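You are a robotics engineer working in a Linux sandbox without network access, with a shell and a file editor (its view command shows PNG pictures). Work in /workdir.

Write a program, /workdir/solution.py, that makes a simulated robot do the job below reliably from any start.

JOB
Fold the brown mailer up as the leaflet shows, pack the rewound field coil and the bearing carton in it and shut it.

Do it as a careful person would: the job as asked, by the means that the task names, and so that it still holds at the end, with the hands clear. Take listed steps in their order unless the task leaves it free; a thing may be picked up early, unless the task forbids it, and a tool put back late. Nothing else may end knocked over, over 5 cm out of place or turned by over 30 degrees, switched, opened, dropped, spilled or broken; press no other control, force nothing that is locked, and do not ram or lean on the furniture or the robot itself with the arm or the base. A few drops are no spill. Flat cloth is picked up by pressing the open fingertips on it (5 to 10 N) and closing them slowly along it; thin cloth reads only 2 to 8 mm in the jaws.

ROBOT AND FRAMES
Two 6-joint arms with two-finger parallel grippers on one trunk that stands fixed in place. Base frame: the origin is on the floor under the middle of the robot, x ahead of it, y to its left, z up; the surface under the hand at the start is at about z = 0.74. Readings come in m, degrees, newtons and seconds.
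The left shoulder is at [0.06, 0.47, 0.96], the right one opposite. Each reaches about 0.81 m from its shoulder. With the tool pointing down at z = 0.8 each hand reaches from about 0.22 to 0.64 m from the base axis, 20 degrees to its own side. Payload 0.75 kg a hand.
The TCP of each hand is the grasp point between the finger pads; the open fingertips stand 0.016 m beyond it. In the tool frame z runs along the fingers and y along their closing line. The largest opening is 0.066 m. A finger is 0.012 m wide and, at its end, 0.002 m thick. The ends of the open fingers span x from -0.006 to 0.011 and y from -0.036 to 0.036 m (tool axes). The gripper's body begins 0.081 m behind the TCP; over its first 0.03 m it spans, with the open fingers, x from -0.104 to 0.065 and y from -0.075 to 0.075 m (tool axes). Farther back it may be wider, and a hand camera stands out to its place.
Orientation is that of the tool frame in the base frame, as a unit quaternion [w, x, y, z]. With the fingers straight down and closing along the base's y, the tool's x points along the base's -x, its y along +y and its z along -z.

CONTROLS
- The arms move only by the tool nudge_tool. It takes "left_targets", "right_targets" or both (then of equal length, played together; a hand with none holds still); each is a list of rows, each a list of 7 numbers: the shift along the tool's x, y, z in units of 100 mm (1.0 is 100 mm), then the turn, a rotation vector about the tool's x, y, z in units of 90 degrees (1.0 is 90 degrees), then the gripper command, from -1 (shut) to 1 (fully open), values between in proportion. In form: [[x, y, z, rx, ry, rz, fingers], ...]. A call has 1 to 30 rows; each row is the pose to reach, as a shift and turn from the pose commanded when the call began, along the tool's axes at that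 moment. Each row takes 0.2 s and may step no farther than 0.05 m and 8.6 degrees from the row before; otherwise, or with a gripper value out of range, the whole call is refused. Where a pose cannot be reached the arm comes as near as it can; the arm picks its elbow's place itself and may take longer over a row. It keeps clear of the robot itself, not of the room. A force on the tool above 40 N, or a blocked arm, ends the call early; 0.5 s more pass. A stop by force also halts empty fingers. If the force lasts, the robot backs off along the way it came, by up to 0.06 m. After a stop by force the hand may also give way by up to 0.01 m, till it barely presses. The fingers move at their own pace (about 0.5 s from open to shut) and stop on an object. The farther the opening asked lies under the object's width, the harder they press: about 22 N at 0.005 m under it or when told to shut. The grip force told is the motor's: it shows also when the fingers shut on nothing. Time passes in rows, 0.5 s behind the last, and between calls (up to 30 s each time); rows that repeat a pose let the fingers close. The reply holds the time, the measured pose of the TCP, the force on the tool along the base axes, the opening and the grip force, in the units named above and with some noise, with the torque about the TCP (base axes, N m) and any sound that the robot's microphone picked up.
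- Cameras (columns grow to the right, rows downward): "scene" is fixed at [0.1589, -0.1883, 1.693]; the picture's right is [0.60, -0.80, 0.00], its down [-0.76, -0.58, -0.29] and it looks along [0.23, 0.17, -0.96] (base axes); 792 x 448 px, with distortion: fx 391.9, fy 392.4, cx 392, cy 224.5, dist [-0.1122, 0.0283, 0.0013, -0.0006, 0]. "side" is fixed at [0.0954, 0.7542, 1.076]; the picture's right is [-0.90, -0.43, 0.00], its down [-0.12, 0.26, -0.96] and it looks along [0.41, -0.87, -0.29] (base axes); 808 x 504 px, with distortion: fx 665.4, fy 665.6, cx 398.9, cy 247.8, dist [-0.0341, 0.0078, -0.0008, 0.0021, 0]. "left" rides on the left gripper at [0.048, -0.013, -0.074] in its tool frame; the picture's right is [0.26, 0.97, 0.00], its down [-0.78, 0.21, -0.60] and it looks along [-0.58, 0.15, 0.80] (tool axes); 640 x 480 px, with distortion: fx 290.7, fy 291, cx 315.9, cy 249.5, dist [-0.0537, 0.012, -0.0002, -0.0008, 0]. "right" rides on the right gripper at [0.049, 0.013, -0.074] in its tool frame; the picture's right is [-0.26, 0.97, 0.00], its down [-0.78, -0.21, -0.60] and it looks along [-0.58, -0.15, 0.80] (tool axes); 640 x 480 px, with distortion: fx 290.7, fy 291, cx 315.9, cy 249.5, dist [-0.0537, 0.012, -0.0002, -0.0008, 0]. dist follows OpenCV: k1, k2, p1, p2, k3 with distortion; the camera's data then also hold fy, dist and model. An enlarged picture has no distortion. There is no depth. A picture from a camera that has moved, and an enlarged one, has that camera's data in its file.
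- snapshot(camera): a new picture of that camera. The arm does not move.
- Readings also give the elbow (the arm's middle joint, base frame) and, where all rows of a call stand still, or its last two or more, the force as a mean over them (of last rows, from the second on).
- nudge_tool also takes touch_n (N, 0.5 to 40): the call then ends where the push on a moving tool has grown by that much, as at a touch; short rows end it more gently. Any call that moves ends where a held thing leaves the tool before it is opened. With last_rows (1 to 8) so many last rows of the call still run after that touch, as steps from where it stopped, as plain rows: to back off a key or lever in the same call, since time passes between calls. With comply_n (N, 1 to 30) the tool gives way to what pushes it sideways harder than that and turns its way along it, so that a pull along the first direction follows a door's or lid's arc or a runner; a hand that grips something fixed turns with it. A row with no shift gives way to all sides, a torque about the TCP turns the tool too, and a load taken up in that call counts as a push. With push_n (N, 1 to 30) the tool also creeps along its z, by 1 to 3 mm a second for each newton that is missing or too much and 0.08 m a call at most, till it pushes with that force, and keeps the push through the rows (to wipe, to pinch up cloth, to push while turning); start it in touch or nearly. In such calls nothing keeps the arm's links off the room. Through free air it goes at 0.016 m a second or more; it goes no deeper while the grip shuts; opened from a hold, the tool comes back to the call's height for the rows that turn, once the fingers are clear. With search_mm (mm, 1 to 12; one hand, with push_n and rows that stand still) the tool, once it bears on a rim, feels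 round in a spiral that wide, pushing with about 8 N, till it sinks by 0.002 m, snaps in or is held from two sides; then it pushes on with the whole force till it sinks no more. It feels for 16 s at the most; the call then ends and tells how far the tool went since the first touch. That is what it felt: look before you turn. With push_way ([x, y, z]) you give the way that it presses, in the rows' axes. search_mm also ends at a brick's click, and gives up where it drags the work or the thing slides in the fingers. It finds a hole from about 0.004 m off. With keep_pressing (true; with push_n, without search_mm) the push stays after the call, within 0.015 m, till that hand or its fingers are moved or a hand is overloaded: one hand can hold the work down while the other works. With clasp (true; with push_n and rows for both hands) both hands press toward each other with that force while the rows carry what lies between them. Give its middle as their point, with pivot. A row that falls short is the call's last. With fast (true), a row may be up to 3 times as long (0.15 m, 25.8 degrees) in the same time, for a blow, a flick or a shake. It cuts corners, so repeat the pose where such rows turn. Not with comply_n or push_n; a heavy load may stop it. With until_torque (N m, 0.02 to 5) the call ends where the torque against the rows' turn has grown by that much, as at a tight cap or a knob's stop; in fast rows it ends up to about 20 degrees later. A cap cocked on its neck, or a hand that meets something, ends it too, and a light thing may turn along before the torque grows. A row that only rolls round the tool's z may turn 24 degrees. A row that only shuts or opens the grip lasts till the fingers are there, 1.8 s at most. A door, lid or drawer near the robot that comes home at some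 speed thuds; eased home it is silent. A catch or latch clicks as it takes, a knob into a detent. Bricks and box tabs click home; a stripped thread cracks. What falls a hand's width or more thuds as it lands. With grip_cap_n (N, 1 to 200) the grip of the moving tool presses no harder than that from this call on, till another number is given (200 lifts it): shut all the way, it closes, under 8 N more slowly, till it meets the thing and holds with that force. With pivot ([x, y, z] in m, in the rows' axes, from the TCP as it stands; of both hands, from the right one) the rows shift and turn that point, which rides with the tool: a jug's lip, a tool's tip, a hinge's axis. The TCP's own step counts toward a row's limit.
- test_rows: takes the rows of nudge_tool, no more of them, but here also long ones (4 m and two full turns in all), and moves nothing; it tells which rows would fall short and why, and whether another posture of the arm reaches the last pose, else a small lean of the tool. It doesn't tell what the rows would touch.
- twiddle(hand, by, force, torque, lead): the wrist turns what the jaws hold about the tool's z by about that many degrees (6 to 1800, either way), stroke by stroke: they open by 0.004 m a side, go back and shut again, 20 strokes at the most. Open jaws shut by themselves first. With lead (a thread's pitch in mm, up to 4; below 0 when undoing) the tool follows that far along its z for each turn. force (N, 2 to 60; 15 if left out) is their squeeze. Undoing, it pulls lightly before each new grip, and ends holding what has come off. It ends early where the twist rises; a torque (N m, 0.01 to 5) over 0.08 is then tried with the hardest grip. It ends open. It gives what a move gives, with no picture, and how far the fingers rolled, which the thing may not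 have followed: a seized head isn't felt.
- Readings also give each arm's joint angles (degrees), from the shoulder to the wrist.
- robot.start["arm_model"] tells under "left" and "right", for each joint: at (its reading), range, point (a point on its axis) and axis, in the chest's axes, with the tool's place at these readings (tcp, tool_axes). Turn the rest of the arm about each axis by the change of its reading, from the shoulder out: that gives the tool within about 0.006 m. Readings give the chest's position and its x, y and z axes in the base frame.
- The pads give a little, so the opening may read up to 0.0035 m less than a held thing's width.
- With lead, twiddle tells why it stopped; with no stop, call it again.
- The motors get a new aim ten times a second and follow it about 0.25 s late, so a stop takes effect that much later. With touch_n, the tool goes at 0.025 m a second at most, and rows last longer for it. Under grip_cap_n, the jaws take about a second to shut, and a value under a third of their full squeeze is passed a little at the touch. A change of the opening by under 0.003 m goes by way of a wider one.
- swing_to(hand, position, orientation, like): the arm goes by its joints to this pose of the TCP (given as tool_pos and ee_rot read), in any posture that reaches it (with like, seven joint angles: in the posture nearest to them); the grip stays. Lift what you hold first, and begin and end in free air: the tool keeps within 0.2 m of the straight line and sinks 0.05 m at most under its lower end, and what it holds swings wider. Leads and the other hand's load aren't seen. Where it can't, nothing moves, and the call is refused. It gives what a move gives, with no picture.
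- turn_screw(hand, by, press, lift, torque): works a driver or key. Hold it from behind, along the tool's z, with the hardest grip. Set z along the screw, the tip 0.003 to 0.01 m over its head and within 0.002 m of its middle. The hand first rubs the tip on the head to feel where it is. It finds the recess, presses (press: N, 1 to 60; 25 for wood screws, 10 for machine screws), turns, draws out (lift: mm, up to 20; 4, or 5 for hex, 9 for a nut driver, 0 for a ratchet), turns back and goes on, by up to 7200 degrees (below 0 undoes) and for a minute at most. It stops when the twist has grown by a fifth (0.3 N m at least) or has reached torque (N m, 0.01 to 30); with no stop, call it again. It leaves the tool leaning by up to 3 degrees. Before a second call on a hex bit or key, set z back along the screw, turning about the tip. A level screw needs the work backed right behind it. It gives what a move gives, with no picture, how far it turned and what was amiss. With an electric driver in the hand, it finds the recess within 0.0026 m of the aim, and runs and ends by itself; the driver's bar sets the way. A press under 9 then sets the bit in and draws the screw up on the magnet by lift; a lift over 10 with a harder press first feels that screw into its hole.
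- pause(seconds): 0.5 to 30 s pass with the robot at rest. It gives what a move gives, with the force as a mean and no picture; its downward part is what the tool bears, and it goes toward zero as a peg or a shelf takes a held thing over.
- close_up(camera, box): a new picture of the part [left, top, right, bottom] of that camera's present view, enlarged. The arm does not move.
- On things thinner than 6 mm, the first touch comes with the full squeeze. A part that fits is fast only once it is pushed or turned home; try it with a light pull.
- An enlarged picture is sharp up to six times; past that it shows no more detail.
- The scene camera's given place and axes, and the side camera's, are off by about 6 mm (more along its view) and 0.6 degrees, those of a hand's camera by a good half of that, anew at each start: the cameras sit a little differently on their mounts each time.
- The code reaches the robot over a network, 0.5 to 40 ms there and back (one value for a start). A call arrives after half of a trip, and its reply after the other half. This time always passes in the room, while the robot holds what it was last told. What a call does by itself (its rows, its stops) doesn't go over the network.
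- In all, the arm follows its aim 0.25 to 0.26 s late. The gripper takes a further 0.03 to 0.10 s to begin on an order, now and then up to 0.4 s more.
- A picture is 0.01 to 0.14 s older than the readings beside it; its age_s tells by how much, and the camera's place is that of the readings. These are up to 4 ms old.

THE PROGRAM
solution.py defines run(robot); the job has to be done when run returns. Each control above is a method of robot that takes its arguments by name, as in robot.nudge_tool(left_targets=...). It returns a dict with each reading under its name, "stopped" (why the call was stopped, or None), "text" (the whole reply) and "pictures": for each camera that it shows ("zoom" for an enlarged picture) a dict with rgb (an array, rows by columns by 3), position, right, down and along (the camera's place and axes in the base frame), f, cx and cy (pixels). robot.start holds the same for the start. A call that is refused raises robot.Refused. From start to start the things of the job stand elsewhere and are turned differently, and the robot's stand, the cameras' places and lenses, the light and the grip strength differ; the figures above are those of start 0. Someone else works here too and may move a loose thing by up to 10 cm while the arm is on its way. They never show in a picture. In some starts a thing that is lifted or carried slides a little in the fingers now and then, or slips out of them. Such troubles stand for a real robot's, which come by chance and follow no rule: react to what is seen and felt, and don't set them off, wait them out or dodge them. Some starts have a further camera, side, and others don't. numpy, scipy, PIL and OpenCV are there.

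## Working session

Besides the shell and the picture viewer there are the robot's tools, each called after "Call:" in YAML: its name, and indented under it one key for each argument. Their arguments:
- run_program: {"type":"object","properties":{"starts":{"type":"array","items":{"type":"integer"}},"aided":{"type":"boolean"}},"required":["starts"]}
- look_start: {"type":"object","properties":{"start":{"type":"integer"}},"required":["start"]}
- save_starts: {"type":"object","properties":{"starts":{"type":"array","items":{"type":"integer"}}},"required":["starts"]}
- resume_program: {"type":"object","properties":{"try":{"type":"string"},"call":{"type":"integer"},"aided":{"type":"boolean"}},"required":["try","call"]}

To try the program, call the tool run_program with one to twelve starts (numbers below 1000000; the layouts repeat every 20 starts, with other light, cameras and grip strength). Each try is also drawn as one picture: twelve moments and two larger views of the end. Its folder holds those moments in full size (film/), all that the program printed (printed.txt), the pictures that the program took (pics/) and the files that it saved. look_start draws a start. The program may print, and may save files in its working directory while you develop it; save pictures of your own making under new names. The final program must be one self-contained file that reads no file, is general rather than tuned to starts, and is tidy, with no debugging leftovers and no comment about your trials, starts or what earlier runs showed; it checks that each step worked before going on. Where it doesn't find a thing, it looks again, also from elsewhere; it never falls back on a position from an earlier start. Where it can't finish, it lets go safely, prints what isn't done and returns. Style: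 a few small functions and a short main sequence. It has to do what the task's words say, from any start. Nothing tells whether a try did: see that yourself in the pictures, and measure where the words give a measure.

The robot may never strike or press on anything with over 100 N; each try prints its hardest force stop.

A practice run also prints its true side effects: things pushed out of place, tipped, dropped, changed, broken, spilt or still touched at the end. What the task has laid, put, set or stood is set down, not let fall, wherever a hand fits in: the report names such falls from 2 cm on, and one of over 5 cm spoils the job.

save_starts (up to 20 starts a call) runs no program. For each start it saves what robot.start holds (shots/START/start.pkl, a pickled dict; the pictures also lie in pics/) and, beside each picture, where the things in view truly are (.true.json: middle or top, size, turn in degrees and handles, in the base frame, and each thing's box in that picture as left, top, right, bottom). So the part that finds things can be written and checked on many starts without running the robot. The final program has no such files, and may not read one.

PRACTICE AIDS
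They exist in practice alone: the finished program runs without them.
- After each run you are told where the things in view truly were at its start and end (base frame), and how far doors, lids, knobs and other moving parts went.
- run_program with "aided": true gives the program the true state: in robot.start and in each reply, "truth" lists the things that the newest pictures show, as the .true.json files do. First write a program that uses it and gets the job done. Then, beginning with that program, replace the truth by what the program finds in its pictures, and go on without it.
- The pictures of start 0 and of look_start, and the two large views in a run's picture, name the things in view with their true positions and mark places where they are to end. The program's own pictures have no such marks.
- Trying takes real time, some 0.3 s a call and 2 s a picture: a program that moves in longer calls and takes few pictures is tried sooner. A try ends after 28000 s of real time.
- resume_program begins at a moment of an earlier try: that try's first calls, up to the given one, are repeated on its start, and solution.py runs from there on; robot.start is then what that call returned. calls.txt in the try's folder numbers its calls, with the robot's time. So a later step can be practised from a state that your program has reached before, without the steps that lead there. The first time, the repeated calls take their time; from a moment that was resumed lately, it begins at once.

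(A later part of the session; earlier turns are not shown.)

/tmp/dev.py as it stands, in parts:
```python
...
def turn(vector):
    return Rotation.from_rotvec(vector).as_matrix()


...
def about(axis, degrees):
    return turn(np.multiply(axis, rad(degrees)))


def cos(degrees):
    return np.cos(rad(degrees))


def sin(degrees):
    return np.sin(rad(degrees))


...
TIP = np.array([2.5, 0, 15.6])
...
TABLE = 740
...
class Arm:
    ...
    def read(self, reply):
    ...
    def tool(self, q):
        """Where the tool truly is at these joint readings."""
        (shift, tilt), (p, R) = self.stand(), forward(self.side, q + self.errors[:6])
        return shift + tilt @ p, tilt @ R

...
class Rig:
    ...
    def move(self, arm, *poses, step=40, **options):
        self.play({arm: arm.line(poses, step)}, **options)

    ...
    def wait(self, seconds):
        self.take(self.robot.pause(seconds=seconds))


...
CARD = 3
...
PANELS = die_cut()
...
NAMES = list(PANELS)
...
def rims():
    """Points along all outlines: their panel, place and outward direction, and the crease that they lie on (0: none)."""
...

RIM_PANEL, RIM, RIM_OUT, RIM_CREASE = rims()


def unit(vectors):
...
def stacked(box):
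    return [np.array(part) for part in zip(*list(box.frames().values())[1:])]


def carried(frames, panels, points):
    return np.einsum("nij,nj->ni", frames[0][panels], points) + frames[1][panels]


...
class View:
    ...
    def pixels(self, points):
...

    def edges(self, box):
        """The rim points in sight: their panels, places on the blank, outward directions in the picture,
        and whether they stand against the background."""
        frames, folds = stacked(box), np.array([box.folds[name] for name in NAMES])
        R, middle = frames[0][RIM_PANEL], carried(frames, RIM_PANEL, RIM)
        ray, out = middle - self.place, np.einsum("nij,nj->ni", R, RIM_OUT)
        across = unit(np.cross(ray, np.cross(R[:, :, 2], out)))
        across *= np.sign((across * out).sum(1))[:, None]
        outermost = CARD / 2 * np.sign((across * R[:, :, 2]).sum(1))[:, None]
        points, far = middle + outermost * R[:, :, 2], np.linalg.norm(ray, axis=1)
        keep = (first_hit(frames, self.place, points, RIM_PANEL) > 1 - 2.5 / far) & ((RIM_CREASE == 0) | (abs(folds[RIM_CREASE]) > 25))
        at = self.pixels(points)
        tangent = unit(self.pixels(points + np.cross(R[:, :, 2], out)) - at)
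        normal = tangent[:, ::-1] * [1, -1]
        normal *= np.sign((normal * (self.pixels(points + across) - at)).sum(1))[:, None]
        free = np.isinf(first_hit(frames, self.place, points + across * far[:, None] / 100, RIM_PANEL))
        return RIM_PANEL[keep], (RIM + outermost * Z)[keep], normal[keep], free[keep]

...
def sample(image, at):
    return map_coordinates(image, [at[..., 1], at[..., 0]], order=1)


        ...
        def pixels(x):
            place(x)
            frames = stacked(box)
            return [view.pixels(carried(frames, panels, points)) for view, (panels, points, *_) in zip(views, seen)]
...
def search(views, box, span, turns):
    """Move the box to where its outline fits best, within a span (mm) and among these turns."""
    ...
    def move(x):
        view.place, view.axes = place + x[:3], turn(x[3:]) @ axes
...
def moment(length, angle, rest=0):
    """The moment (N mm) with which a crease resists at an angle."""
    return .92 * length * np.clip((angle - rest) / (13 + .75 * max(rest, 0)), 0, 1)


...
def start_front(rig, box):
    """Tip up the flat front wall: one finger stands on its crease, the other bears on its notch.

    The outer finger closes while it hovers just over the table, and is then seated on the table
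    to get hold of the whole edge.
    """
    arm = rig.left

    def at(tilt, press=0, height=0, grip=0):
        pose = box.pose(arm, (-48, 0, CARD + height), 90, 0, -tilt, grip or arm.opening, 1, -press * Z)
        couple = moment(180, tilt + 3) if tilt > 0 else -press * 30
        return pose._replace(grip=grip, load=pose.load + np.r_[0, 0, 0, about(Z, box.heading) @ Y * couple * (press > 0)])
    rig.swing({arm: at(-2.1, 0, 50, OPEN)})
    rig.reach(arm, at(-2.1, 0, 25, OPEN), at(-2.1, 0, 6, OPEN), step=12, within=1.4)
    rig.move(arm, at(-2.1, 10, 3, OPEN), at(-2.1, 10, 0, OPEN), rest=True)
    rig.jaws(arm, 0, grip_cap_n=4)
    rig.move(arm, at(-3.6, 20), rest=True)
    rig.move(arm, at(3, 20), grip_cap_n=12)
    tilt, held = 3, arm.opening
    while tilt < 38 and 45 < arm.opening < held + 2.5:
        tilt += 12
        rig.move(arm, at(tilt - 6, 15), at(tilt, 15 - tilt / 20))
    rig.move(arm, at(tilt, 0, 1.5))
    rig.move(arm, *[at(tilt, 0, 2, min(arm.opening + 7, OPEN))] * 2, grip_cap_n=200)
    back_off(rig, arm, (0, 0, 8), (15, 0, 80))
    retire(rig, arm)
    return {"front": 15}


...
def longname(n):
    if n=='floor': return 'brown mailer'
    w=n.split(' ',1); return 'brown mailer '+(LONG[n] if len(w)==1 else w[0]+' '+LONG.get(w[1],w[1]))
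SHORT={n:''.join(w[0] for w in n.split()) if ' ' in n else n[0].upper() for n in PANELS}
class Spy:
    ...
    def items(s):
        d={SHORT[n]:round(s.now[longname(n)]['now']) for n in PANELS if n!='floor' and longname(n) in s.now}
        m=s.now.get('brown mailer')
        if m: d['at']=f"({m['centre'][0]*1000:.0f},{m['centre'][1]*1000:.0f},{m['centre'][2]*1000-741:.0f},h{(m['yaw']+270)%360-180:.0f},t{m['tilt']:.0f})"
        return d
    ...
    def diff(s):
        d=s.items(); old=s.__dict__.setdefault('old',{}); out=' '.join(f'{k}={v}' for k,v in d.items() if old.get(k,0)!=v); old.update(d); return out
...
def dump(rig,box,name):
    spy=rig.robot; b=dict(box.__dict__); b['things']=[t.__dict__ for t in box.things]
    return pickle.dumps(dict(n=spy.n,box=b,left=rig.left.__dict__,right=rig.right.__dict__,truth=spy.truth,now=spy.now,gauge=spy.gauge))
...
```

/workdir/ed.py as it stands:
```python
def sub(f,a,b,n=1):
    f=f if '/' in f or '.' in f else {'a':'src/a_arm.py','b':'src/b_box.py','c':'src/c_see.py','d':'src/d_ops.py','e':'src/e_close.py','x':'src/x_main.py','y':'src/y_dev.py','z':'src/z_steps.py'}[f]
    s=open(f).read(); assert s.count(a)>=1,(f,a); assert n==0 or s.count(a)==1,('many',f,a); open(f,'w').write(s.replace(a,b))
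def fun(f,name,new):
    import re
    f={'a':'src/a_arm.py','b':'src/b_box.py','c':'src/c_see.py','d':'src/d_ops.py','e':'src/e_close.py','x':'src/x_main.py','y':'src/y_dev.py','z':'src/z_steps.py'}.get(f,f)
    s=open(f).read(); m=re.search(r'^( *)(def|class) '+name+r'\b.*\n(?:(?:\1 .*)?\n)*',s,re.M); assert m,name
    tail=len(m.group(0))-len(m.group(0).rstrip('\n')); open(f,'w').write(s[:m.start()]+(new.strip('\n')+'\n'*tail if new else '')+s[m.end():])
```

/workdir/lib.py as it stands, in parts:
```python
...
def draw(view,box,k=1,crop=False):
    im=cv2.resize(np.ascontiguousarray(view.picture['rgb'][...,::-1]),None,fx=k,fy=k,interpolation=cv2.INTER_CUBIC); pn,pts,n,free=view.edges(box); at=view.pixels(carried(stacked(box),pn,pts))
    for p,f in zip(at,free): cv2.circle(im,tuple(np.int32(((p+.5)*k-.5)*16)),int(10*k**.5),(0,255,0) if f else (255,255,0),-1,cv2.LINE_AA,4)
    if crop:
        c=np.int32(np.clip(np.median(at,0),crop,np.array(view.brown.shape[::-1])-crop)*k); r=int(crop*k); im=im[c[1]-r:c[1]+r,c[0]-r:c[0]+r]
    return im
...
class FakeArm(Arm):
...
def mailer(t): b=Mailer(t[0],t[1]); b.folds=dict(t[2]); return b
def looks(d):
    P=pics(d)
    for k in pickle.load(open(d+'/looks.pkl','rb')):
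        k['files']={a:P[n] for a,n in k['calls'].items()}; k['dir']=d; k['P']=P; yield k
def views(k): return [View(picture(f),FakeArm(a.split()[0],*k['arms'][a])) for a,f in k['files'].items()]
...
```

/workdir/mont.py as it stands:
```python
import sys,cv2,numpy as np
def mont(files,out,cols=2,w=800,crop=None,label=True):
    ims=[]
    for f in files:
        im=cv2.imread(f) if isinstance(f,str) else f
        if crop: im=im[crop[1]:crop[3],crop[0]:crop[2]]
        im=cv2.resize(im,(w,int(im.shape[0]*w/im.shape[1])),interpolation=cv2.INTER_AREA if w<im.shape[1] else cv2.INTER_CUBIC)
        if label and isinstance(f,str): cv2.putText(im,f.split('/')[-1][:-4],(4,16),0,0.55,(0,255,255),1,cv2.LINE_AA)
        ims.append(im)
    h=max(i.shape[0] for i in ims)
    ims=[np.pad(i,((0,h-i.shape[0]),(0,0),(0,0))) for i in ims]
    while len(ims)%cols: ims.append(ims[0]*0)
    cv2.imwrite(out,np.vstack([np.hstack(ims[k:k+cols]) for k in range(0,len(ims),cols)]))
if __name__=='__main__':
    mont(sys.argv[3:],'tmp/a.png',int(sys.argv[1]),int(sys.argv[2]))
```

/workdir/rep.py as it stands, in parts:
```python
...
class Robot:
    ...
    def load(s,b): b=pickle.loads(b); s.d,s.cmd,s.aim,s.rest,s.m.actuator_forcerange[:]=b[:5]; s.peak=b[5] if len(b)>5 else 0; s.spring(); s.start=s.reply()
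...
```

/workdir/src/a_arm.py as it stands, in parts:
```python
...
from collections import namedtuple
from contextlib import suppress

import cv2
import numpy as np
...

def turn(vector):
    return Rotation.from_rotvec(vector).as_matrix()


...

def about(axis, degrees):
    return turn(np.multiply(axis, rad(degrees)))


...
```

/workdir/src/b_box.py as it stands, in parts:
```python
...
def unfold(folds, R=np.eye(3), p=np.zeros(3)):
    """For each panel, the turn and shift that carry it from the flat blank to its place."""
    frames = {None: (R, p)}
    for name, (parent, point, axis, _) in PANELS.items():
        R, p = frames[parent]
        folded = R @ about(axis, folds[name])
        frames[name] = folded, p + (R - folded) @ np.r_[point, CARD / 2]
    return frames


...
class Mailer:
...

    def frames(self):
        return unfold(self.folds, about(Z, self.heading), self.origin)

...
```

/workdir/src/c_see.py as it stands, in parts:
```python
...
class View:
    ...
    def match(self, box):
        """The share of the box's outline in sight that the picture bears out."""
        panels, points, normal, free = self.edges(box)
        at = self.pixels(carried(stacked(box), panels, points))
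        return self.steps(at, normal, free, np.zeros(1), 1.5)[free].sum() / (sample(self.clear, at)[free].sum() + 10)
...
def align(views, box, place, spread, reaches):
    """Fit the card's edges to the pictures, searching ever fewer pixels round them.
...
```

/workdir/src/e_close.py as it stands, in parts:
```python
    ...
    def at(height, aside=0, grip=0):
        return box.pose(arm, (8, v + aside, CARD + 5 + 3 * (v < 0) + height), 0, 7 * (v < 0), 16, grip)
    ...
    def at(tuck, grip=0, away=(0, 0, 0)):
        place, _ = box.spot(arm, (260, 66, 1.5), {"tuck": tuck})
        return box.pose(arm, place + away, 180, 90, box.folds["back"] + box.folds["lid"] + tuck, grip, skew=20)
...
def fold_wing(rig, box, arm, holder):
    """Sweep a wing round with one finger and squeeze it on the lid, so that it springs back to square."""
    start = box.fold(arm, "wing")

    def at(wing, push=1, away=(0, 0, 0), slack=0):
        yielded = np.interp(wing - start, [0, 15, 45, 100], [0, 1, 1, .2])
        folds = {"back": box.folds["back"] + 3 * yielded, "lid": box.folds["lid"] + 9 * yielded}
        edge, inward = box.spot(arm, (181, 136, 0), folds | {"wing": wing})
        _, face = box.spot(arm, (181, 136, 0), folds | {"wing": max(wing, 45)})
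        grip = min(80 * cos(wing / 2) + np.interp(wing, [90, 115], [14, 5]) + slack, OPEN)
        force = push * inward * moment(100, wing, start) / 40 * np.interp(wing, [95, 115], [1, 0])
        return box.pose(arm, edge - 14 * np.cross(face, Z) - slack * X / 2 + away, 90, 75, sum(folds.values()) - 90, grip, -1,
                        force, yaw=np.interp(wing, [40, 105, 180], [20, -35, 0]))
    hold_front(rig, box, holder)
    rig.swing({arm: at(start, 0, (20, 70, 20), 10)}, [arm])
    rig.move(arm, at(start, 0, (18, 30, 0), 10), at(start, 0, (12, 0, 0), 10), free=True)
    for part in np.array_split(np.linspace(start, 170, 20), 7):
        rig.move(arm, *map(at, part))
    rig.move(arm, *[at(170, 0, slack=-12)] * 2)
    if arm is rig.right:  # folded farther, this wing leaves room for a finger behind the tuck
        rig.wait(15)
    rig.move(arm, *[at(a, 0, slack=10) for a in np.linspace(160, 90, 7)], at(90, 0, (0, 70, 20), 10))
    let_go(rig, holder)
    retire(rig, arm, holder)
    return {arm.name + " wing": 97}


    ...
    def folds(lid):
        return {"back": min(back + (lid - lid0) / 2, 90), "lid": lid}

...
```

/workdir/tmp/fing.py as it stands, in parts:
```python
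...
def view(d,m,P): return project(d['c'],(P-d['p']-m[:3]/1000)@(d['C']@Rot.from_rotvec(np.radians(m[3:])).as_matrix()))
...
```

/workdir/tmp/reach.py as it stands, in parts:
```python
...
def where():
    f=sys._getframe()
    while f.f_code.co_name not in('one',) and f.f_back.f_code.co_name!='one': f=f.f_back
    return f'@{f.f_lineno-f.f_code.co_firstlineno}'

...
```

```bash
cd /workdir && grep -h "^-- look" runs/052_start36/lines.txt | cut -c1-110 | sed -n '4,6p;16,40p' | sed 's/lfe.*lo=/lo=/' ; for s in 20 22 23 25 26 29 35 36; do grep "^-- look" runs/052_start$s/lines.txt | grep " front " | grep -o "F=[0-9]*" | tr '\n' ' '; grep -B8 -m1 "front.*F=" runs/052_start$s/lines.txt >/dev/null; done; echo; grep -o "rw=[-0-9]*" runs/052_start36/lines.txt | tr '\n' ' ' | sed 's/rw=//g' | cut -c1-500;  grep -o "F=[-0-9]*" runs/052_start36/lines.txt | head -12| tr '\n' ' '
```

```text
-- look 70 front (363,58,-39) 
-- look 93 front (362,60,-40) F=9
-- look 116 front (363,57,-41) F=86 lfe=-10 rfe=-10
-- look 387 sideR (360,43,-1) F=89 B=90 L=1 lo=90 lt=93 li=86 rfe=90 rbe=90 rw=1 ro=90 rt=8
-- look 402 coil (352,43,0) F=88 B=90 lo=90 lt=93 li=86 rfe=90 rbe=90 rw=1 ro=90 rt=84 ri=9
-- look 428 coil (352,42,0) F=88 B=90 lo=90 lt=93 li=86 rfe=90 rbe=90 rw=1 ro=90 rt=84 ri=9
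-- look 454 carton (352,41,1) F=88 B=90 lo=90 lt=93 li=86 rfe=90 rbe=90 rw=1 ro=90 rt=84 ri
-- look 478 crease (353,41,1) F=86 B=90 L=1 T=54 lo=90 lt=93 li=87 rfe=90 rbe=90 rw=1 ro=90
-- look 506 wingL (354,42,1) F=85 B=91 T=53 lo=90 lt=93 li=87 rfe=90 rbe=90 rw=1 ro=90 rt=
-- look 536 wingR (375,39,13) F=85 B=91 L=-1 T=53 lo=90 lt=93 li=87 rfe=90 rbe=90 rw=6 ro=
-- look 552 wingR (354,43,0) F=86 B=91 L=-1 T=53 lo=90 lt=93 li=87 rfe=90 rbe=90 rw=6 ro=9
-- look 582 wingR (373,42,13) F=85 B=91 L=-1 T=52 lo=90 lt=93 li=87 rfe=90 rbe=90 rw=11 ro
-- look 598 wingR (354,42,1) F=85 B=91 L=-1 T=52 lo=90 lt=92 li=87 rfe=90 rbe=90 rw=11 ro=
-- look 629 wingR (376,39,14) F=85 B=91 L=-1 T=52 lo=90 lt=92 li=87 rfe=90 rbe=90 rw=11 ro
-- look 645 wingR (351,42,0) F=86 B=90 L=-1 T=52 lo=90 lt=92 li=87 rfe=90 rbe=90 rw=11 ro=
-- look 674 wingR (371,41,13) F=85 B=91 L=-1 T=52 lo=90 lt=92 li=87 rfe=90 rbe=90 rw=9 ro=
-- look 690 wingR (351,43,0) F=85 B=91 T=52 lo=90 lt=92 li=87 rfe=90 rbe=90 rw=9 ro=90 rt=
-- look 719 wingR (376,40,16) F=85 B=91 L=-1 T=52 lo=90 lt=92 li=87 rfe=90 rbe=90 rw=10 ro
F=17 F=17 F=87 F=9 F=9 F=86 F=9 F=9 F=86 F=3 F=10 F=11 F=86 F=9 F=9 F=86 F=11 F=11 F=86 F=10 F=10 F=86 F=9 F=86 
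3 7 10 3 2 2 1 1 1 1 1 1 1 1 1 1 1 1 1 1 36 26 19 7 6 2 7 6 6 6 42 66 30 18 9 10 1 2 12 11 11 11 44 70 32 14 8 5 3 12 11 11 11 47 24 16 9 8 2 9 9 9 46 24 14 6 9 5 1 11 10 10 
F=6 F=20 F=31 F=9 F=9 F=18 F=36 F=64 F=85 F=106 F=127 F=143 
```

```bash
cd /workdir && python3 - <<'E'
from ed import *
sub('e',"force = push * inward * moment(100, wing, start) / 40 * np.interp(wing, [95, 115], [1, 0])","force = push * inward * moment(100, wing, start) / 40 * np.interp(wing, [45, 95, 115], [OPT.get('ff',.5), 1, 0])")
sub('e',"edge - 14 * np.cross(face, Z) - slack * X / 2 + away, 90, 75,","edge - np.interp(wing, [80, 110], [OPT.get('ov',20), 14]) * np.cross(face, Z) - slack * X / 2 + away + OPT.get('off',0*X), 90, 75,")
sub('e',"at(90, 0, (0, 70, 20), 10))","at(90, 0, (0, 110, 30), 10))")
E
S="set={'front':86,'back':90,'tuck':54,'left wing':93,'left front ear':90,'right front ear':90,'left back ear':90,'right back ear':90,'left outer':88,'left top':90,'left inner':90,'right outer':88,'right top':90,'right inner':90}"
python3 sim.py wingR wingR mu=.5 mc=.4 v=1 x=350 y=42 tries=1 ff=1 ov=14 "$S" 2>&1 | grep " R[0-9]* tip" | sed -n '6,14p' | cut -c1-120
for o in "ff=1 ov=14" "ff=.5 ov=14" "ff=.5 ov=20" "ff=.5 ov=24"; do for off in "(0,0,0)" "(-5,5,0)" "(-8,8,0)" "(6,-5,0)" "(-6,-5,0)" "(5,7,0)"; do echo -n "$o $off: "; python3 sim.py wingR wingR mu=.5 mc=.4 v=0 x=350 y=42 tries=1 $o "off=$off" "$S" 2>&1 | grep -o "^== wingR.*\|could not.*" | grep -o "rw=[0-9]*\|could not\| L=[-0-9]*" | tr '\n' ' '; echo -n " | "; done; echo; done | sed 's/ff=[.0-9]* ov=[0-9]* (/(/2g'
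```

```text
6 t10 L8 tip(-88,140,264.4) e(0.1,0.1,-0.0) op66.0 R8 tip(-88,-135,264.6) e(-0.2,0.1,0.1) op66.0 | 
7 t12 L8 tip(10,233,144.4) e(0.0,0.0,0.0) op66.0 R8 tip(10,-272,144.4) e(-0.0,-0.0,0.0) op66.0 | 
14 t28 R22 tip(114,-207,146.0) e(-0.4,0.4,0.0) op66.0 | 
15 t30 R4 tip(105,-137,126.1) e(-0.6,0.6,0.1) op66.0 | 
16 t31 R3 tip(63,-133,128.4) e(-3.1,1.7,0.1) op65.8 | F=86 B=91 L=11 lo=90 rw=25 ro=90 at=(350,42,2,h0,t1)
17 t32 R3 tip(46,-121,125.4) e(0.7,-0.3,1.6) op65.8 | F=87 rw=45 at=(350,42,3,h0,t3)
18 t34 R6 tip(43,-93,123.7) e(1.1,-1.1,0.4) op66.0 | L=6 rw=70
19 t35 R6 tip(47,-68,123.5) e(6.0,-6.0,-1.3) op63.4 | F=85 L=2 rw=86 at=(353,45,3,h2,t2)
20 t36 R3 tip(47,-62,121.2) e(8.4,-11.2,-3.5) op41.9 | B=89 lo=89 lt=89 rw=104 ro=89 rt=89 at=(353,46,1,h3,t0)
Still running in the background as job /tmp/bash_jobs.1000/bf2342d621e2 (pid 11251).
```

```bash
cd /workdir && kill -- -$(cat /tmp/bash_jobs.1000/bf2342d621e2/pid); tail -5 /tmp/bash_jobs.1000/bf2342d621e2/stdout | cut -c1-250; cat > tmp/wing.py <<'E'
import sys,re; sys.path.insert(0,'.')
from lib import *
for d in sorted(glob.glob(sys.argv[1])):
    L=open(d+'/lines.txt').read().split('\n'); log={n:r for n,c,kw,r in pickle.load(open(d+'/log.pkl','rb'))}; st=pickle.load(open(d+'/ck_crease.pkl','rb')); g=st['gauge']
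    for side,a in (('left','== crease'),('right','== wingL')):
        seg=L[[k for k,l in enumerate(L) if l.startswith(a)][0]:]; S=side[0].upper()
        j=[k for k,l in enumerate(seg) if re.search(S+r'\d+ tip\(1\d\d,-?[12]\d\d,1',l) and k>3][0]; out=''
        arm=FakeArm(side,st[side]['errors'],None)
        for l in seg[j+2:j+7]:
            r=log[int(l.split()[0])]; T={t['name']:t for t in r['truth']}; arm.read(r); p,R=arm.tool(arm.q); tip=p+R@(TIP-Y*arm.side*arm.opening/2)
            w=T.get(longname(side+' wing')); m=T.get('brown mailer')
            if not w or not m: out+=' -'; continue
            h=m['yaw']+90+g[2]; c=about(Z,g[2])@(np.array(w['centre'])*1000)+np.r_[g[:2],0]; o=about(Z,g[2])@(np.array(m['centre'])*1000)+np.r_[g[:2],0]
            M=about(Z,-h); c=M@(c-o)*[1,arm.side,1]; t=M@(tip-o)*[1,arm.side,1]; e=np.array([-sin(w['now']),cos(w['now']),0]); 
            out+=f" | w{w['now']:3.0f} hinge u{(c-27*e)[0]:3.0f} lap{27-(t-c)@e:3.0f} z{t[2]:.0f}"
        print(d[-2:],S,out)
E
python3 tmp/wing.py 'runs/052_*'
```

```text
16 t31 R3 tip(63,-133,128.4) e(-3.1,1.7,0.1) op65.8 | F=86 B=91 L=11 lo=90 rw=25 ro=90 at=(350,42,2,h0,t1)
17 t32 R3 tip(46,-121,125.4) e(0.7,-0.3,1.6) op65.8 | F=87 rw=45 at=(350,42,3,h0,t3)
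18 t34 R6 tip(43,-93,123.7) e(1.1,-1.1,0.4) op66.0 | L=6 rw=70
19 t35 R6 tip(47,-68,123.5) e(6.0,-6.0,-1.3) op63.4 | F=85 L=2 rw=86 at=(353,45,3,h2,t2)
20 t36 R3 tip(47,-62,121.2) e(8.4,-11.2,-3.5) op41.9 | B=89 lo=89 lt=89 rw=104 ro=89 rt=89 at=(353,46,1,h3,t0)
20 L  | w 35 hinge u 47 lap  9 z117 | w 58 hinge u 47 lap  8 z113 | w 82 hinge u 53 lap  9 z115 | w103 hinge u 59 lap 10 z123 | w123 hinge u 57 lap 15 z120
20 R  | w 36 hinge u 46 lap  8 z116 | w 61 hinge u 46 lap  6 z112 | w 80 hinge u 52 lap  6 z116 | w101 hinge u 60 lap  7 z124 | w120 hinge u 57 lap 15 z121
22 L  | w 37 hinge u 46 lap 11 z117 | w 63 hinge u 47 lap  6 z113 | w 81 hinge u 51 lap  8 z115 | w105 hinge u 59 lap  6 z122 | w123 hinge u 55 lap 13 z120
22 R  | w 39 hinge u 48 lap  6 z115 | w 66 hinge u 49 lap -0 z113 | w 82 hinge u 55 lap -0 z117 | w101 hinge u 61 lap  3 z123 | w118 hinge u 57 lap 14 z120
23 L  | w 35 hinge u 49 lap  6 z116 | w 62 hinge u 51 lap  1 z113 | w 81 hinge u 57 lap  1 z117 | w102 hinge u 62 lap  3 z125 | w122 hinge u 56 lap 15 z120
23 R  | w 36 hinge u 46 lap  6 z116 | w 63 hinge u 49 lap  0 z113 | w 81 hinge u 56 lap  1 z118 | w102 hinge u 62 lap  3 z123 | w123 hinge u 57 lap 15 z122
25 L  | w 37 hinge u 46 lap  8 z116 | w 62 hinge u 51 lap  2 z113 | w 82 hinge u 57 lap  3 z116 | w104 hinge u 61 lap  5 z124 | w121 hinge u 57 lap 11 z118
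25 R  | w 36 hinge u 47 lap  6 z117 | w 64 hinge u 48 lap  2 z114 | w 81 hinge u 55 lap  2 z117 | w101 hinge u 60 lap  4 z124 | w121 hinge u 57 lap 14 z119
26 L  | w 38 hinge u 47 lap  9 z115 | w 66 hinge u 50 lap  2 z109 | w 81 hinge u 56 lap  2 z114 | w104 hinge u 61 lap  4 z122 | w123 hinge u 55 lap 12 z119
26 R  | w 36 hinge u 47 lap  5 z115 | w 66 hinge u 50 lap -2 z113 | w 30 hinge u 55 lap 16 z118 | w 24 hinge u 56 lap 39 z124 | w 10 hinge u 54 lap 63 z119
29 L  | w 38 hinge u 47 lap  9 z115 | w 63 hinge u 49 lap  4 z111 | w 82 hinge u 54 lap  5 z116 | w104 hinge u 61 lap  6 z123 | w123 hinge u 54 lap 14 z119
29 R  | w 36 hinge u 46 lap  7 z117 | w 63 hinge u 48 lap  3 z113 | w 82 hinge u 53 lap  3 z116 | w100 hinge u 61 lap  5 z123 | w119 hinge u 57 lap 14 z119
35 L  | w 36 hinge u 47 lap 10 z116 | w 63 hinge u 47 lap  5 z111 | w 82 hinge u 55 lap  6 z116 | w106 hinge u 60 lap  7 z123 | w124 hinge u 56 lap 13 z119
35 R  | w 38 hinge u 48 lap  8 z115 | w 65 hinge u 49 lap  1 z113 | w 83 hinge u 54 lap  1 z118 | w101 hinge u 62 lap  2 z124 | w120 hinge u 57 lap 13 z120
36 L  | w 35 hinge u 48 lap  6 z117 | w 64 hinge u 53 lap -1 z112 | w 82 hinge u 57 lap -1 z115 | w103 hinge u 62 lap  2 z123 | w120 hinge u 58 lap 11 z120
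36 R  | w 36 hinge u 46 lap  7 z118 | w 26 hinge u 55 lap  3 z112 | w 26 hinge u 55 lap 18 z118 | w 19 hinge u 57 lap 44 z125 | w  7 hinge u 54 lap 66 z122
```

```bash
cd /workdir && python3 - <<'E'
from ed import *
sub('e',"[OPT.get('ff',.5), 1, 0]","[.6, 1, 0]")
sub('e',"np.interp(wing, [80, 110], [OPT.get('ov',20), 14]) * np.cross(face, Z) - slack * X / 2 + away + OPT.get('off',0*X), 90, 75,","overlap * np.cross(face, Z) - slack * X / 2 + away, 90, 75,")
sub('e',"yielded = np.interp(wing - start, [0, 15, 45, 100], [0, 1, 1, .2])","yielded, overlap = np.interp(wing - start, [0, 15, 45, 95], [0, 1, 1, 0]), np.interp(wing, [90, 115], [18, 14])")
sub('e','''box.folds["back"] + 3 * yielded, "lid": box.folds["lid"] + 9 * yielded''','''box.folds["back"] + 2 * yielded, "lid": box.folds["lid"] + 5 * yielded''')
sub('d','''    while tilt < 38 and 45 < arm.opening < held + 2.5:
        tilt += 12
        rig.move(arm, at(tilt - 6, 15), at(tilt, 15 - tilt / 20))
''','''    while tilt < 29 and 45 < arm.opening < held + 2.5:
        tilt += 13
        rig.move(arm, at(tilt - 6, 15), at(tilt, 15 - tilt / 20))
    rig.wait(8)
''')
sub('d','return {"front": 15}','return {"front": 13}')
E
python3 - <<'E'
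from lib import *
ims=[]
for s,i in (('20',5),('26',11),('25',15),('23',-3),('29',-1)):
    K=[k for k in looks(f'runs/052_start{s}') if k['kind']=='look']; k=K[i]; print(k['step'])
    ims+=[draw(v,mailer(k['true'])) for v in views(k)[2:]]
K=[k for k in looks(f'runs/052_start26') if k['kind']=='spot']
ims+=[cv2.imread(k['files']['right']) for k in K[:2]]
mont(ims,'tmp/a.png',4,450)
E
```

```text
front
earsR
sideL
wingL
lid
```

View /workdir/tmp/a.png

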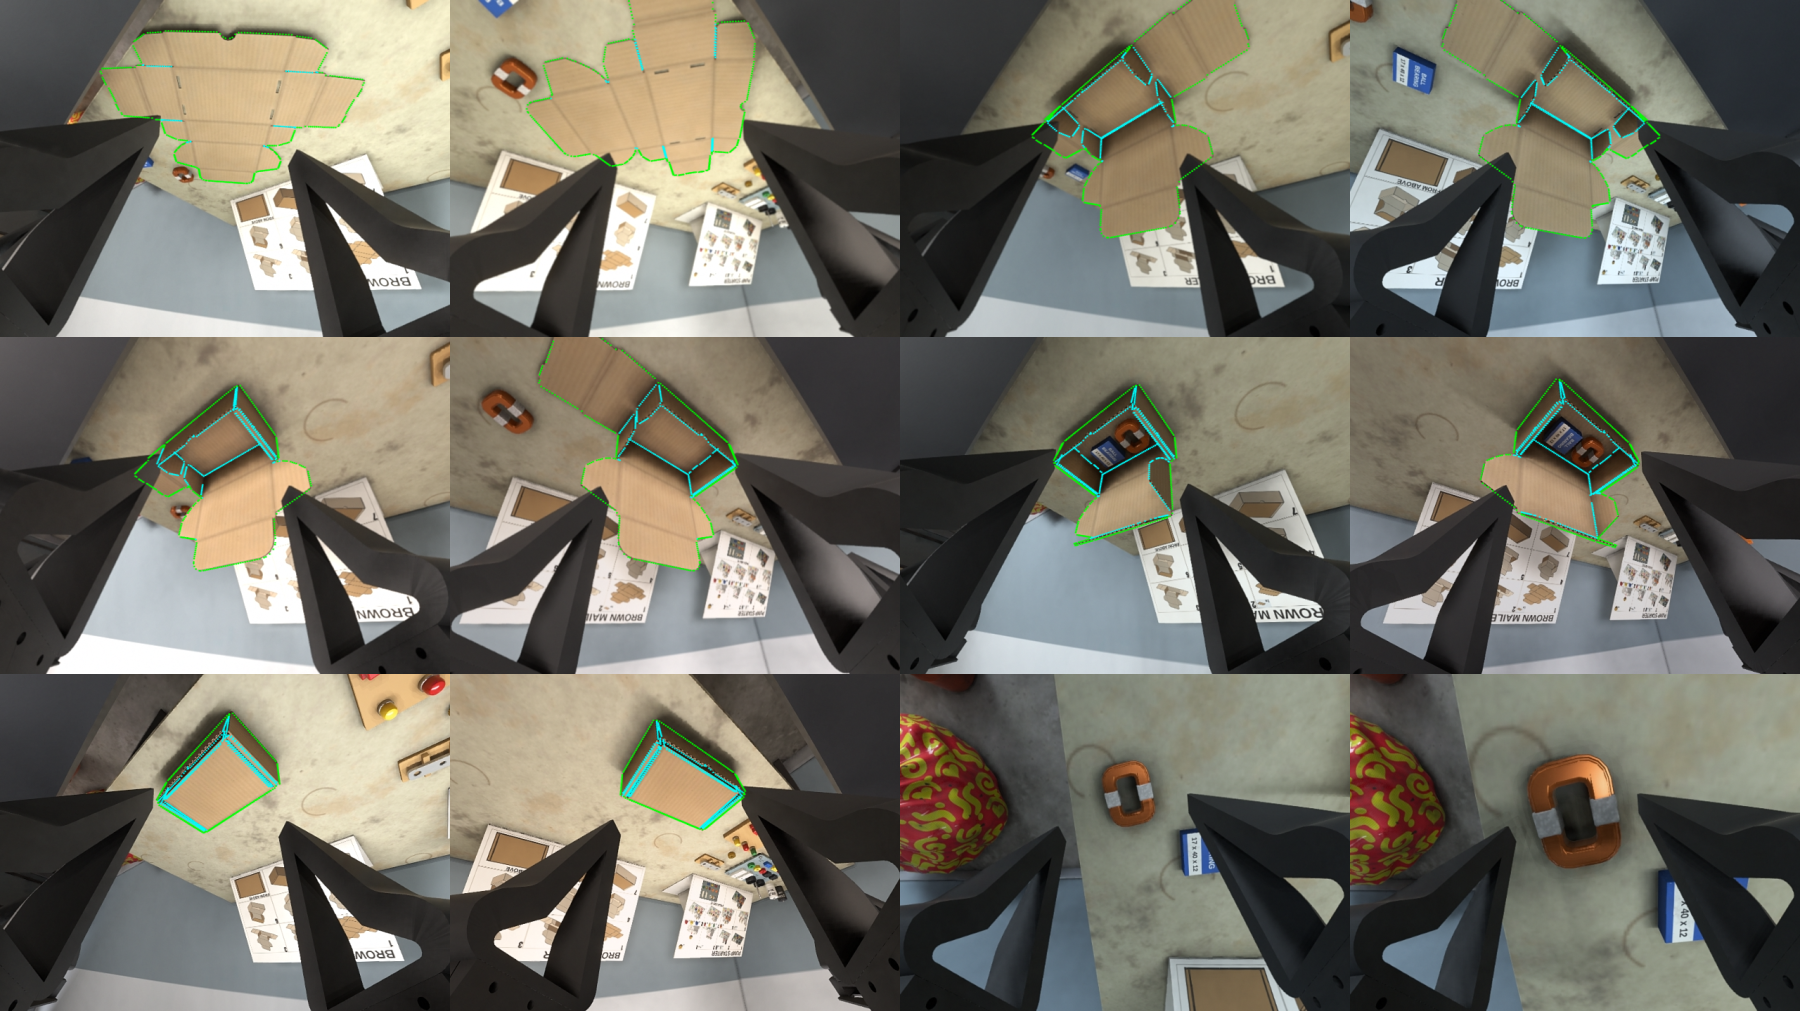

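```bash
cd /workdir && python3 - <<'E'
from ed import *
sub('c','''    def edges(self, box):''','''    def cover(self, outlines):
        """A half-size mask of what these outlines hide."""
        mask = np.zeros(np.array(self.brown.shape) // 2, "u1")
        for outline in outlines:
            cv2.fillPoly(mask, [np.int32(8 * np.clip(outline, -999, 1999) - 4)], 1, shift=4)
        return mask

    def edges(self, box):''')
sub('c','''RIM_PANEL, RIM, RIM_OUT, RIM_CREASE = rims()
''','''RIM_PANEL, RIM, RIM_OUT, RIM_CREASE = rims()
CORNER_PANEL, CORNER = map(np.array, zip(*[(k, (*corner, CARD / 2)) for k, name in enumerate(NAMES) for corner in PANELS[name][3]]))
''')
E
cat > tmp/stat.py <<'E'
import sys; sys.path.insert(0,'.')
from lib import *
cuts=np.flatnonzero(np.diff(CORNER_PANEL))+1
for d in sorted(glob.glob('runs/052_*')):
    K=[k for k in looks(d) if k['kind']=='look']; R=[]
    for k in K[::4]:
        b=mailer(k['true']); P=carried(stacked(b),CORNER_PANEL,CORNER)
        for v in views(k):
            m=v.cover(np.split(v.pixels(P),cuts)); br=cv2.resize(v.brown,m.shape[::-1],interpolation=cv2.INTER_AREA); cl=v.clear[::2,::2]>0
            g=v.pixels(np.mgrid[260:560:10,-200:250:10,740:741].reshape(3,-1).T); t=np.percentile(sample(v.brown,g)[sample(v.clear,g)>.9],25)
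            ins=(cv2.erode(m,np.ones((3,3)))>0)&cl; out=(cv2.dilate(m,np.ones((15,15)))>0)&(cv2.dilate(m,np.ones((3,3)))==0)&cl
            R.append(np.r_[t,np.percentile(br[ins],[8,25,50])-t,np.percentile(br[out],[50,75,90])-t])
    R=1000*np.array(R); print(d[-2:],'mean',R.mean(0).round(),'min',R.min(0)[:4].round(),'max',R.max(0)[4:].round())
E
python3 tmp/stat.py
```

```text
20 mean [ 35.  21.  25.  30. -20. -16.  -8.] min [11. -2.  2.  4.] max [ 2.  6. 36.]
22 mean [ 33.  23.  27.  31. -19. -15.  -8.] min [ 8. -2.  2.  4.] max [ 2.  5. 47.]
23 mean [ 30.  24.  28.  34. -13. -10.  -6.] min [10. -0.  2.  4.] max [ 1.  4. 12.]
25 mean [ 41.  25.  31.  36. -10.  -7.  -2.] min [ 29. -17.   2.   4.] max [ 3.  7. 14.]
26 mean [ 11.  28.  32.  37. -10.  -7.   0.] min [-11.  -2.   1.   4.] max [ 2.  5. 47.]
29 mean [ 39.  24.  29.  34. -17. -11.   3.] min [15. -1.  2.  5.] max [ 3.  7. 56.]
35 mean [ 38.  31.  36.  41. -10.  -6.   2.] min [23.  1.  3.  4.] max [ 2.  4. 43.]
36 mean [31. 33. 40. 45. -9. -5.  5.] min [15. -1.  2.  4.] max [ 3.  9. 61.]
```

```bash
cd /workdir && sed -i 's/R.append(np.r_\[t,.*/R.append(np.r_[np.percentile(br[ins],[5,25]),np.percentile(br[out],[50,75]),np.percentile(sample(v.brown,g)[sample(v.clear,g)>.9],12)])/; s/np.mgrid\[260:560:10,-200:250:10/np.mgrid[260:600:10,-330:270:10/; s/    R=1000.*/    R=1000*np.array(R); print(d[-2:],*[f"{R[i::2].mean(0).round()}±{R[i::2].std(0).round()}" for i in (0,1)])/' tmp/stat.py && python3 tmp/stat.py
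```

```text
20 [49. 56. 11. 14. 10.]±[5. 9. 1. 1. 1.] [58. 64. 19. 23. 17.]±[5. 8. 1. 3. 1.]
22 [48. 54.  8. 11.  7.]±[4. 7. 1. 1. 1.] [60. 66. 20. 24. 18.]±[5. 8. 1. 2. 0.]
23 [46. 51. 10. 13.  7.]±[1. 4. 2. 2. 1.] [59. 66. 25. 28. 21.]±[3. 3. 1. 2. 1.]
25 [65. 72. 30. 33. 27.]±[9. 5. 1. 1. 1.] [62. 73. 32. 36. 28.]±[16.  4.  2.  2.  1.]
26 [52. 58. 13. 16. 11.]±[3. 5. 2. 2. 1.] [ 25.  28. -10.  -8. -13.]±[1. 2. 1. 2. 0.]
29 [55. 62. 17. 21. 15.]±[ 5. 10.  2.  5.  1.] [68. 74. 28. 34. 26.]±[5. 9. 2. 7. 0.]
35 [72. 80. 33. 37. 31.]±[4. 8. 1. 5. 1.] [63. 70. 24. 28. 22.]±[5. 9. 1. 4. 1.]
36 [55. 64. 16. 19. 14.]±[4. 9. 1. 2. 1.] [68. 77. 27. 31. 24.]±[ 5. 10.  2.  6.  0.]
```

```bash
cd /workdir && python3 - <<'E'
from ed import *
sub('b','''def about(axis, degrees):''','''def about(axis, degrees):''') if 0 else None
sub('a','''def turn(vector):
    return Rotation.from_rotvec(vector).as_matrix()''','''def turn(vector):
    return cv2.Rodrigues(np.array(vector, float))[0]''')
sub('b','''    def frames(self):''','''    @property
    def state(self):
        return np.r_[self.origin[:2], self.heading, list(self.folds.values())[1:]]

    @state.setter
    def state(self, x):
        self.origin, self.heading, self.folds = np.r_[x[:2], TABLE], x[2], dict(zip(PANELS, [0, *x[3:]]))

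    def frames(self):''')
sub('b',"p + (R - folded) @ np.r_[point, CARD / 2]","p + (R - folded) @ (*point, CARD / 2)")
sub('c','''    def cover(self, outlines):
        """A half-size mask of what these outlines hide."""
        mask = np.zeros(np.array(self.brown.shape) // 2, "u1")
        for outline in outlines:
            cv2.fillPoly(mask, [np.int32(8 * np.clip(outline, -999, 1999) - 4)], 1, shift=4)
        return mask
''','''    @cached_property
    def card(self):
        """A half-size map: 1 where the picture is browner than the table, as card is; -1 where it is not; 0 where it is hidden."""
        table = self.pixels(np.mgrid[260:600:10, -330:270:10, TABLE:TABLE + 1].reshape(3, -1).T)
        browner = self.brown - np.percentile(sample(self.brown, table)[sample(self.clear, table) > .9], 12)
        card = np.clip((browner - .025) / .008, -1, 1) * self.clear * (browner < .15)
        return cv2.resize(card, None, fx=.5, fy=.5, interpolation=cv2.INTER_AREA)

    def overlap(self, corners):
        """How much card, less how much else, the picture shows within the panels' outlines."""
        mask = np.zeros(self.card.shape, "u1")
        for outline in np.split(np.int32(8 * self.pixels(corners) - 4), CUTS):
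            cv2.fillPoly(mask, [outline], 1, shift=4)
        return cv2.mean(self.card, mask)[0] * cv2.countNonZero(mask)
''')
sub('c','''for corner in PANELS[name][3]]))
''','''for corner in PANELS[name][3]]))
CUTS = np.flatnonzero(np.diff(CORNER_PANEL)) + 1
''')
sub('a',"from contextlib import suppress\n","from contextlib import suppress\nfrom functools import cached_property\n")
s=open('src/c_see.py').read()
s+='''

def climb(score, x, ways, sizes):
    """Step along the ways, by ever smaller sizes, while the score rises; returns the best score and its x."""
    best = score(x)
    for size in sizes:
        for _ in range(6):
            before = best
            for way in ways:
                for step in size * way, -size * way:
                    while (tried := score(x + step)) > best:
                        best, x = tried, x + step
            if best == before:
                break
    return best, x


def bendings():
    """The ways in which the mailer's state may change: it shifts or turns, a crease bends, or one bends against the next."""
    ways = dict(zip(["x", "y", *NAMES], np.eye(len(NAMES) + 2)))
    return [*ways.values(), *(ways[name] - ways[parent] for name, (parent, *_) in PANELS.items()
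                              if parent and parent != "floor" and not name.endswith(("ear", "wing")))]


def shaped(views, box, start):
    """The state, not far from this one, in which the mailer best covers the card in the pictures; and how well it does."""
    def score(x):
        box.state = x
        corners = carried(stacked(box), CORNER_PANEL, CORNER)
        return sum(view.overlap(corners) for view in views) - STIFF * np.minimum(abs(x - start)[3:], 40).sum()
    ways = bendings()
    _, x = climb(score, start, ways[:3], (32, 8, 2))
    return climb(score, x, ways, (48, 16, 6, 2))


def fitted(views, box, expected):
    before = box.state
    box.folds.update(expected)
    starts = [box.state, before][:1 + bool(expected)]
    _, x = max((shaped(views, box, start) for start in starts), key=lambda found: found[0])
    box.rough = x

    def place(change):
        box.state = x + change
    align(views, box, place, np.r_[3, 3, 2, [SPREAD] * 17], [3, 2, 1.5, 1.5])
STIFF=2; SPREAD=2
'''
open('src/c_see.py','w').write(s)
E
cat > tmp/ev.py <<'E'
import sys,time; sys.path.insert(0,'.')
import lib
from lib import *
from multiprocessing import Pool
cv2.setNumThreads(1)
o=dict(a.split('=') for a in sys.argv[2:]); step=int(o.pop('n',1)); use=eval(o.pop('use','slice(None)')); only=o.pop('only',''); lim=float(o.pop('lim',9)); kick=float(o.pop('kick',0))
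for k,v in o.items(): setattr(lib,k,eval(v))
def one(k):
    V=views(k)[use]; b=mailer(k['before']); t=mailer(k['true']); t0=time.process_time(); rng=np.random.default_rng(max(k['calls'].values()))
    if kick: a=rng.uniform(0,360); b.origin=b.origin+kick*np.array([cos(a),sin(a),0]); b.heading+=rng.uniform(-.3,.3)*kick
    r=fitted(V,b,k['expected']); seen=np.array([1,1,1]+[longname(n) in k['seen'] for n in NAMES[1:]],bool)
    return k['dir'][-2:],max(k['calls'].values()),k['step'],np.where(seen,b.state-t.state,np.nan),np.where(seen,getattr(b,'rough',b.state)-t.state,np.nan),t.state,time.process_time()-t0,np.mean([v.match(b) for v in V])
K=[k for g in sys.argv[1].split(',') for d in sorted(glob.glob('runs/'+g+'*')) for k in looks(d) if k['kind']=='look' and only in k['step']][::step]
R=Pool(2).map(one,K,1); pickle.dump(R,open('tmp/ev.pkl','wb')); N=['x','y','h']+[SHORT[n] for n in NAMES[1:]]
print(len(R),'looks; s each',np.mean([r[6] for r in R]).round(1),'match',np.percentile([r[7] for r in R],[0,10,50]))
for j,t in (4,'rough'),(3,'final'):
    E=np.array([r[j] for r in R]); print(t,' '.join(f'{n}:{np.sqrt(np.nanmean(e**2)):.1f}' for n,e in zip(N,E.T)))
bad=[(r,[i for i in range(20) if abs(r[3][i])>(lim if i>2 else lim/2.5)]) for r in R]; bad=[b for b in bad if b[1]]; print(len(bad),'bad')
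for r,I in bad[:14]: print(*r[:3],f'm{r[7]:.2f}',' '.join(f'{N[i]}={r[5][i]+r[3][i]:.0f}/{r[5][i]:.0f}' for i in I))
E
export OMP_NUM_THREADS=1 OPENBLAS_NUM_THREADS=1; time python3 tmp/ev.py 052 n=5
```

```text
multiprocessing.pool.RemoteTraceback: 
"""
Traceback (most recent call last):
  File "/workdir/tmp/ev.py", line 11, in one
    r=fitted(V,b,k['expected']); seen=np.array([1,1,1]+[longname(n) in k['seen'] for n in NAMES[1:]],bool)
  File "/tmp/dev.py", line 744, in fitted
    align(views, box, place, np.r_[3, 3, 2, [SPREAD] * 17], [3, 2, 1.5, 1.5])
    ~~~~~^^^^^^^^^^^^^^^^^^^^^^^^^^^^^^^^^^^^^^^^^^^^^^^^^^^^^^^^^^^^^^^^^^^^
  File "/tmp/dev.py", line 609, in align
    place(x)
    ~~~~~^^^
  File "/tmp/dev.py", line 743, in place
    box.state = x + change
                ~~^~~~~~~~
ValueError: operands could not be broadcast together with shapes (19,) (20,) 
"""

The above exception was the direct cause of the following exception:

Traceback (most recent call last):
  File "/workdir/tmp/ev.py", line 14, in <module>
    R=Pool(2).map(one,K,1); pickle.dump(R,open('tmp/ev.pkl','wb')); N=['x','y','h']+[SHORT[n] for n in NAMES[1:]]
ValueError: operands could not be broadcast together with shapes (19,) (20,) 

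real	0m51.682s
user	1m25.369s
sys	0m1.036s
```

```bash
cd /workdir && sed -i 's/\[SPREAD\] \* 17/[SPREAD] * (len(x) - 3)/' src/c_see.py && sed -i 's/range(20)/range(19)/' tmp/ev.py; export OMP_NUM_THREADS=1 OPENBLAS_NUM_THREADS=1; time python3 tmp/ev.py 052 n=5 2>&1 | tail -20
```

```text
40 looks; s each 2.7 match [0.7  0.72 0.83]
rough x:1.2 y:0.9 h:0.4 F:2.7 B:0.3 L:2.2 T:4.4 lfe:1.0 lbe:1.2 lw:2.2 lo:2.0 lt:2.7 li:2.7 rfe:1.6 rbe:1.6 rw:3.1 ro:1.6 rt:3.1 ri:2.7
final x:0.3 y:0.5 h:0.1 F:3.5 B:0.0 L:1.5 T:1.7 lfe:1.1 lbe:1.2 lw:1.0 lo:1.1 lt:3.6 li:2.1 rfe:2.2 rbe:1.6 rw:2.4 ro:0.8 rt:3.4 ri:2.2
2 bad
22 565 lid m0.87 rw=90/103
35 184 back m0.70 F=59/76 rfe=0/-9
real	1m5.445s
user	1m57.578s
sys	0m0.588s
```

```bash
cd /workdir && export OMP_NUM_THREADS=1 OPENBLAS_NUM_THREADS=1; time python3 tmp/ev.py 052 lim=7 2>&1 | tail -20; cat > tmp/show.py <<'E'
import sys; sys.path.insert(0,'.')
from lib import *
ims=[]
for a in sys.argv[1:]:
    d,n=a.split(':'); k=[k for k in looks(glob.glob('runs/'+d)[0]) if max(k['calls'].values())==int(n)][0]; V=views(k); b=mailer(k['before']); fitted(V,b,k['expected']); print('rough',b.rough.round(),'\nfinal',b.state.round(),'\ntrue ',mailer(k['true']).state.round())
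    for v in V:
        im=draw(v,b); c=cv2.resize(v.card,None,fx=2,fy=2); im[c>0]=im[c>0]*[.6,.8,1]; at=v.pixels(b.origin+[0,0,50]); x,y=np.int32(np.clip(at-160,0,[320,160])); ims.append(im[y:y+320,x:x+320])
mont(ims,'tmp/a.png',4,420)
E
python3 tmp/show.py 052_start35:184
```

```text
199 looks; s each 2.7 match [0.59 0.72 0.82]
rough x:1.3 y:0.8 h:0.5 F:3.7 B:0.3 L:2.1 T:6.8 lfe:6.6 lbe:1.5 lw:3.3 lo:1.4 lt:4.7 li:6.4 rfe:2.5 rbe:1.2 rw:3.7 ro:1.1 rt:2.2 ri:2.2
final x:0.4 y:0.5 h:0.1 F:4.2 B:0.4 L:1.5 T:4.8 lfe:7.0 lbe:1.0 lw:1.2 lo:0.9 lt:5.3 li:6.2 rfe:2.8 rbe:1.4 rw:2.6 ro:0.6 rt:3.0 ri:1.9
34 bad
20 352 sideR m0.88 rt=33/42 ri=9/2
20 554 lid m0.88 rw=90/103
22 450 carton m0.90 rt=77/84
22 565 lid m0.87 rw=90/103
23 278 sideL m0.79 lt=35/26 li=7/17
23 344 sideR m0.84 lt=80/87
23 385 sideR m0.83 lt=80/87
23 411 coil m0.84 lt=79/87
23 433 carton m0.84 lt=79/87
23 458 crease m0.85 lt=79/87
23 546 lid m0.87 rw=90/103
25 33 warm m0.68 lfe=-18/-0 rfe=26/-0
25 349 sideL m0.76 T=-50/-0
25 374 sideR m0.79 lw=9/1 lt=74/81
rough [334.  44.  -1.  64.  88.   0.   8.  -5. -20.   1.   1.   0.  -0.  -3. -18.   4.   1.   0.  -0.] 
final [336.  44.  -1.  59.  90.   0.   2.  -2. -16.   1.   0.   0.  -0.   0. -16.   2.   0.   0.  -0.] 
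true  [336.  43.  -1.  76.  89.   2.   0.  -9. -15.   1.   0.  -0.   0.  -9. -15.   2.   0.   0.  -0.]
real	5m47.873s
user	9m53.018s
sys	0m1.671s
```

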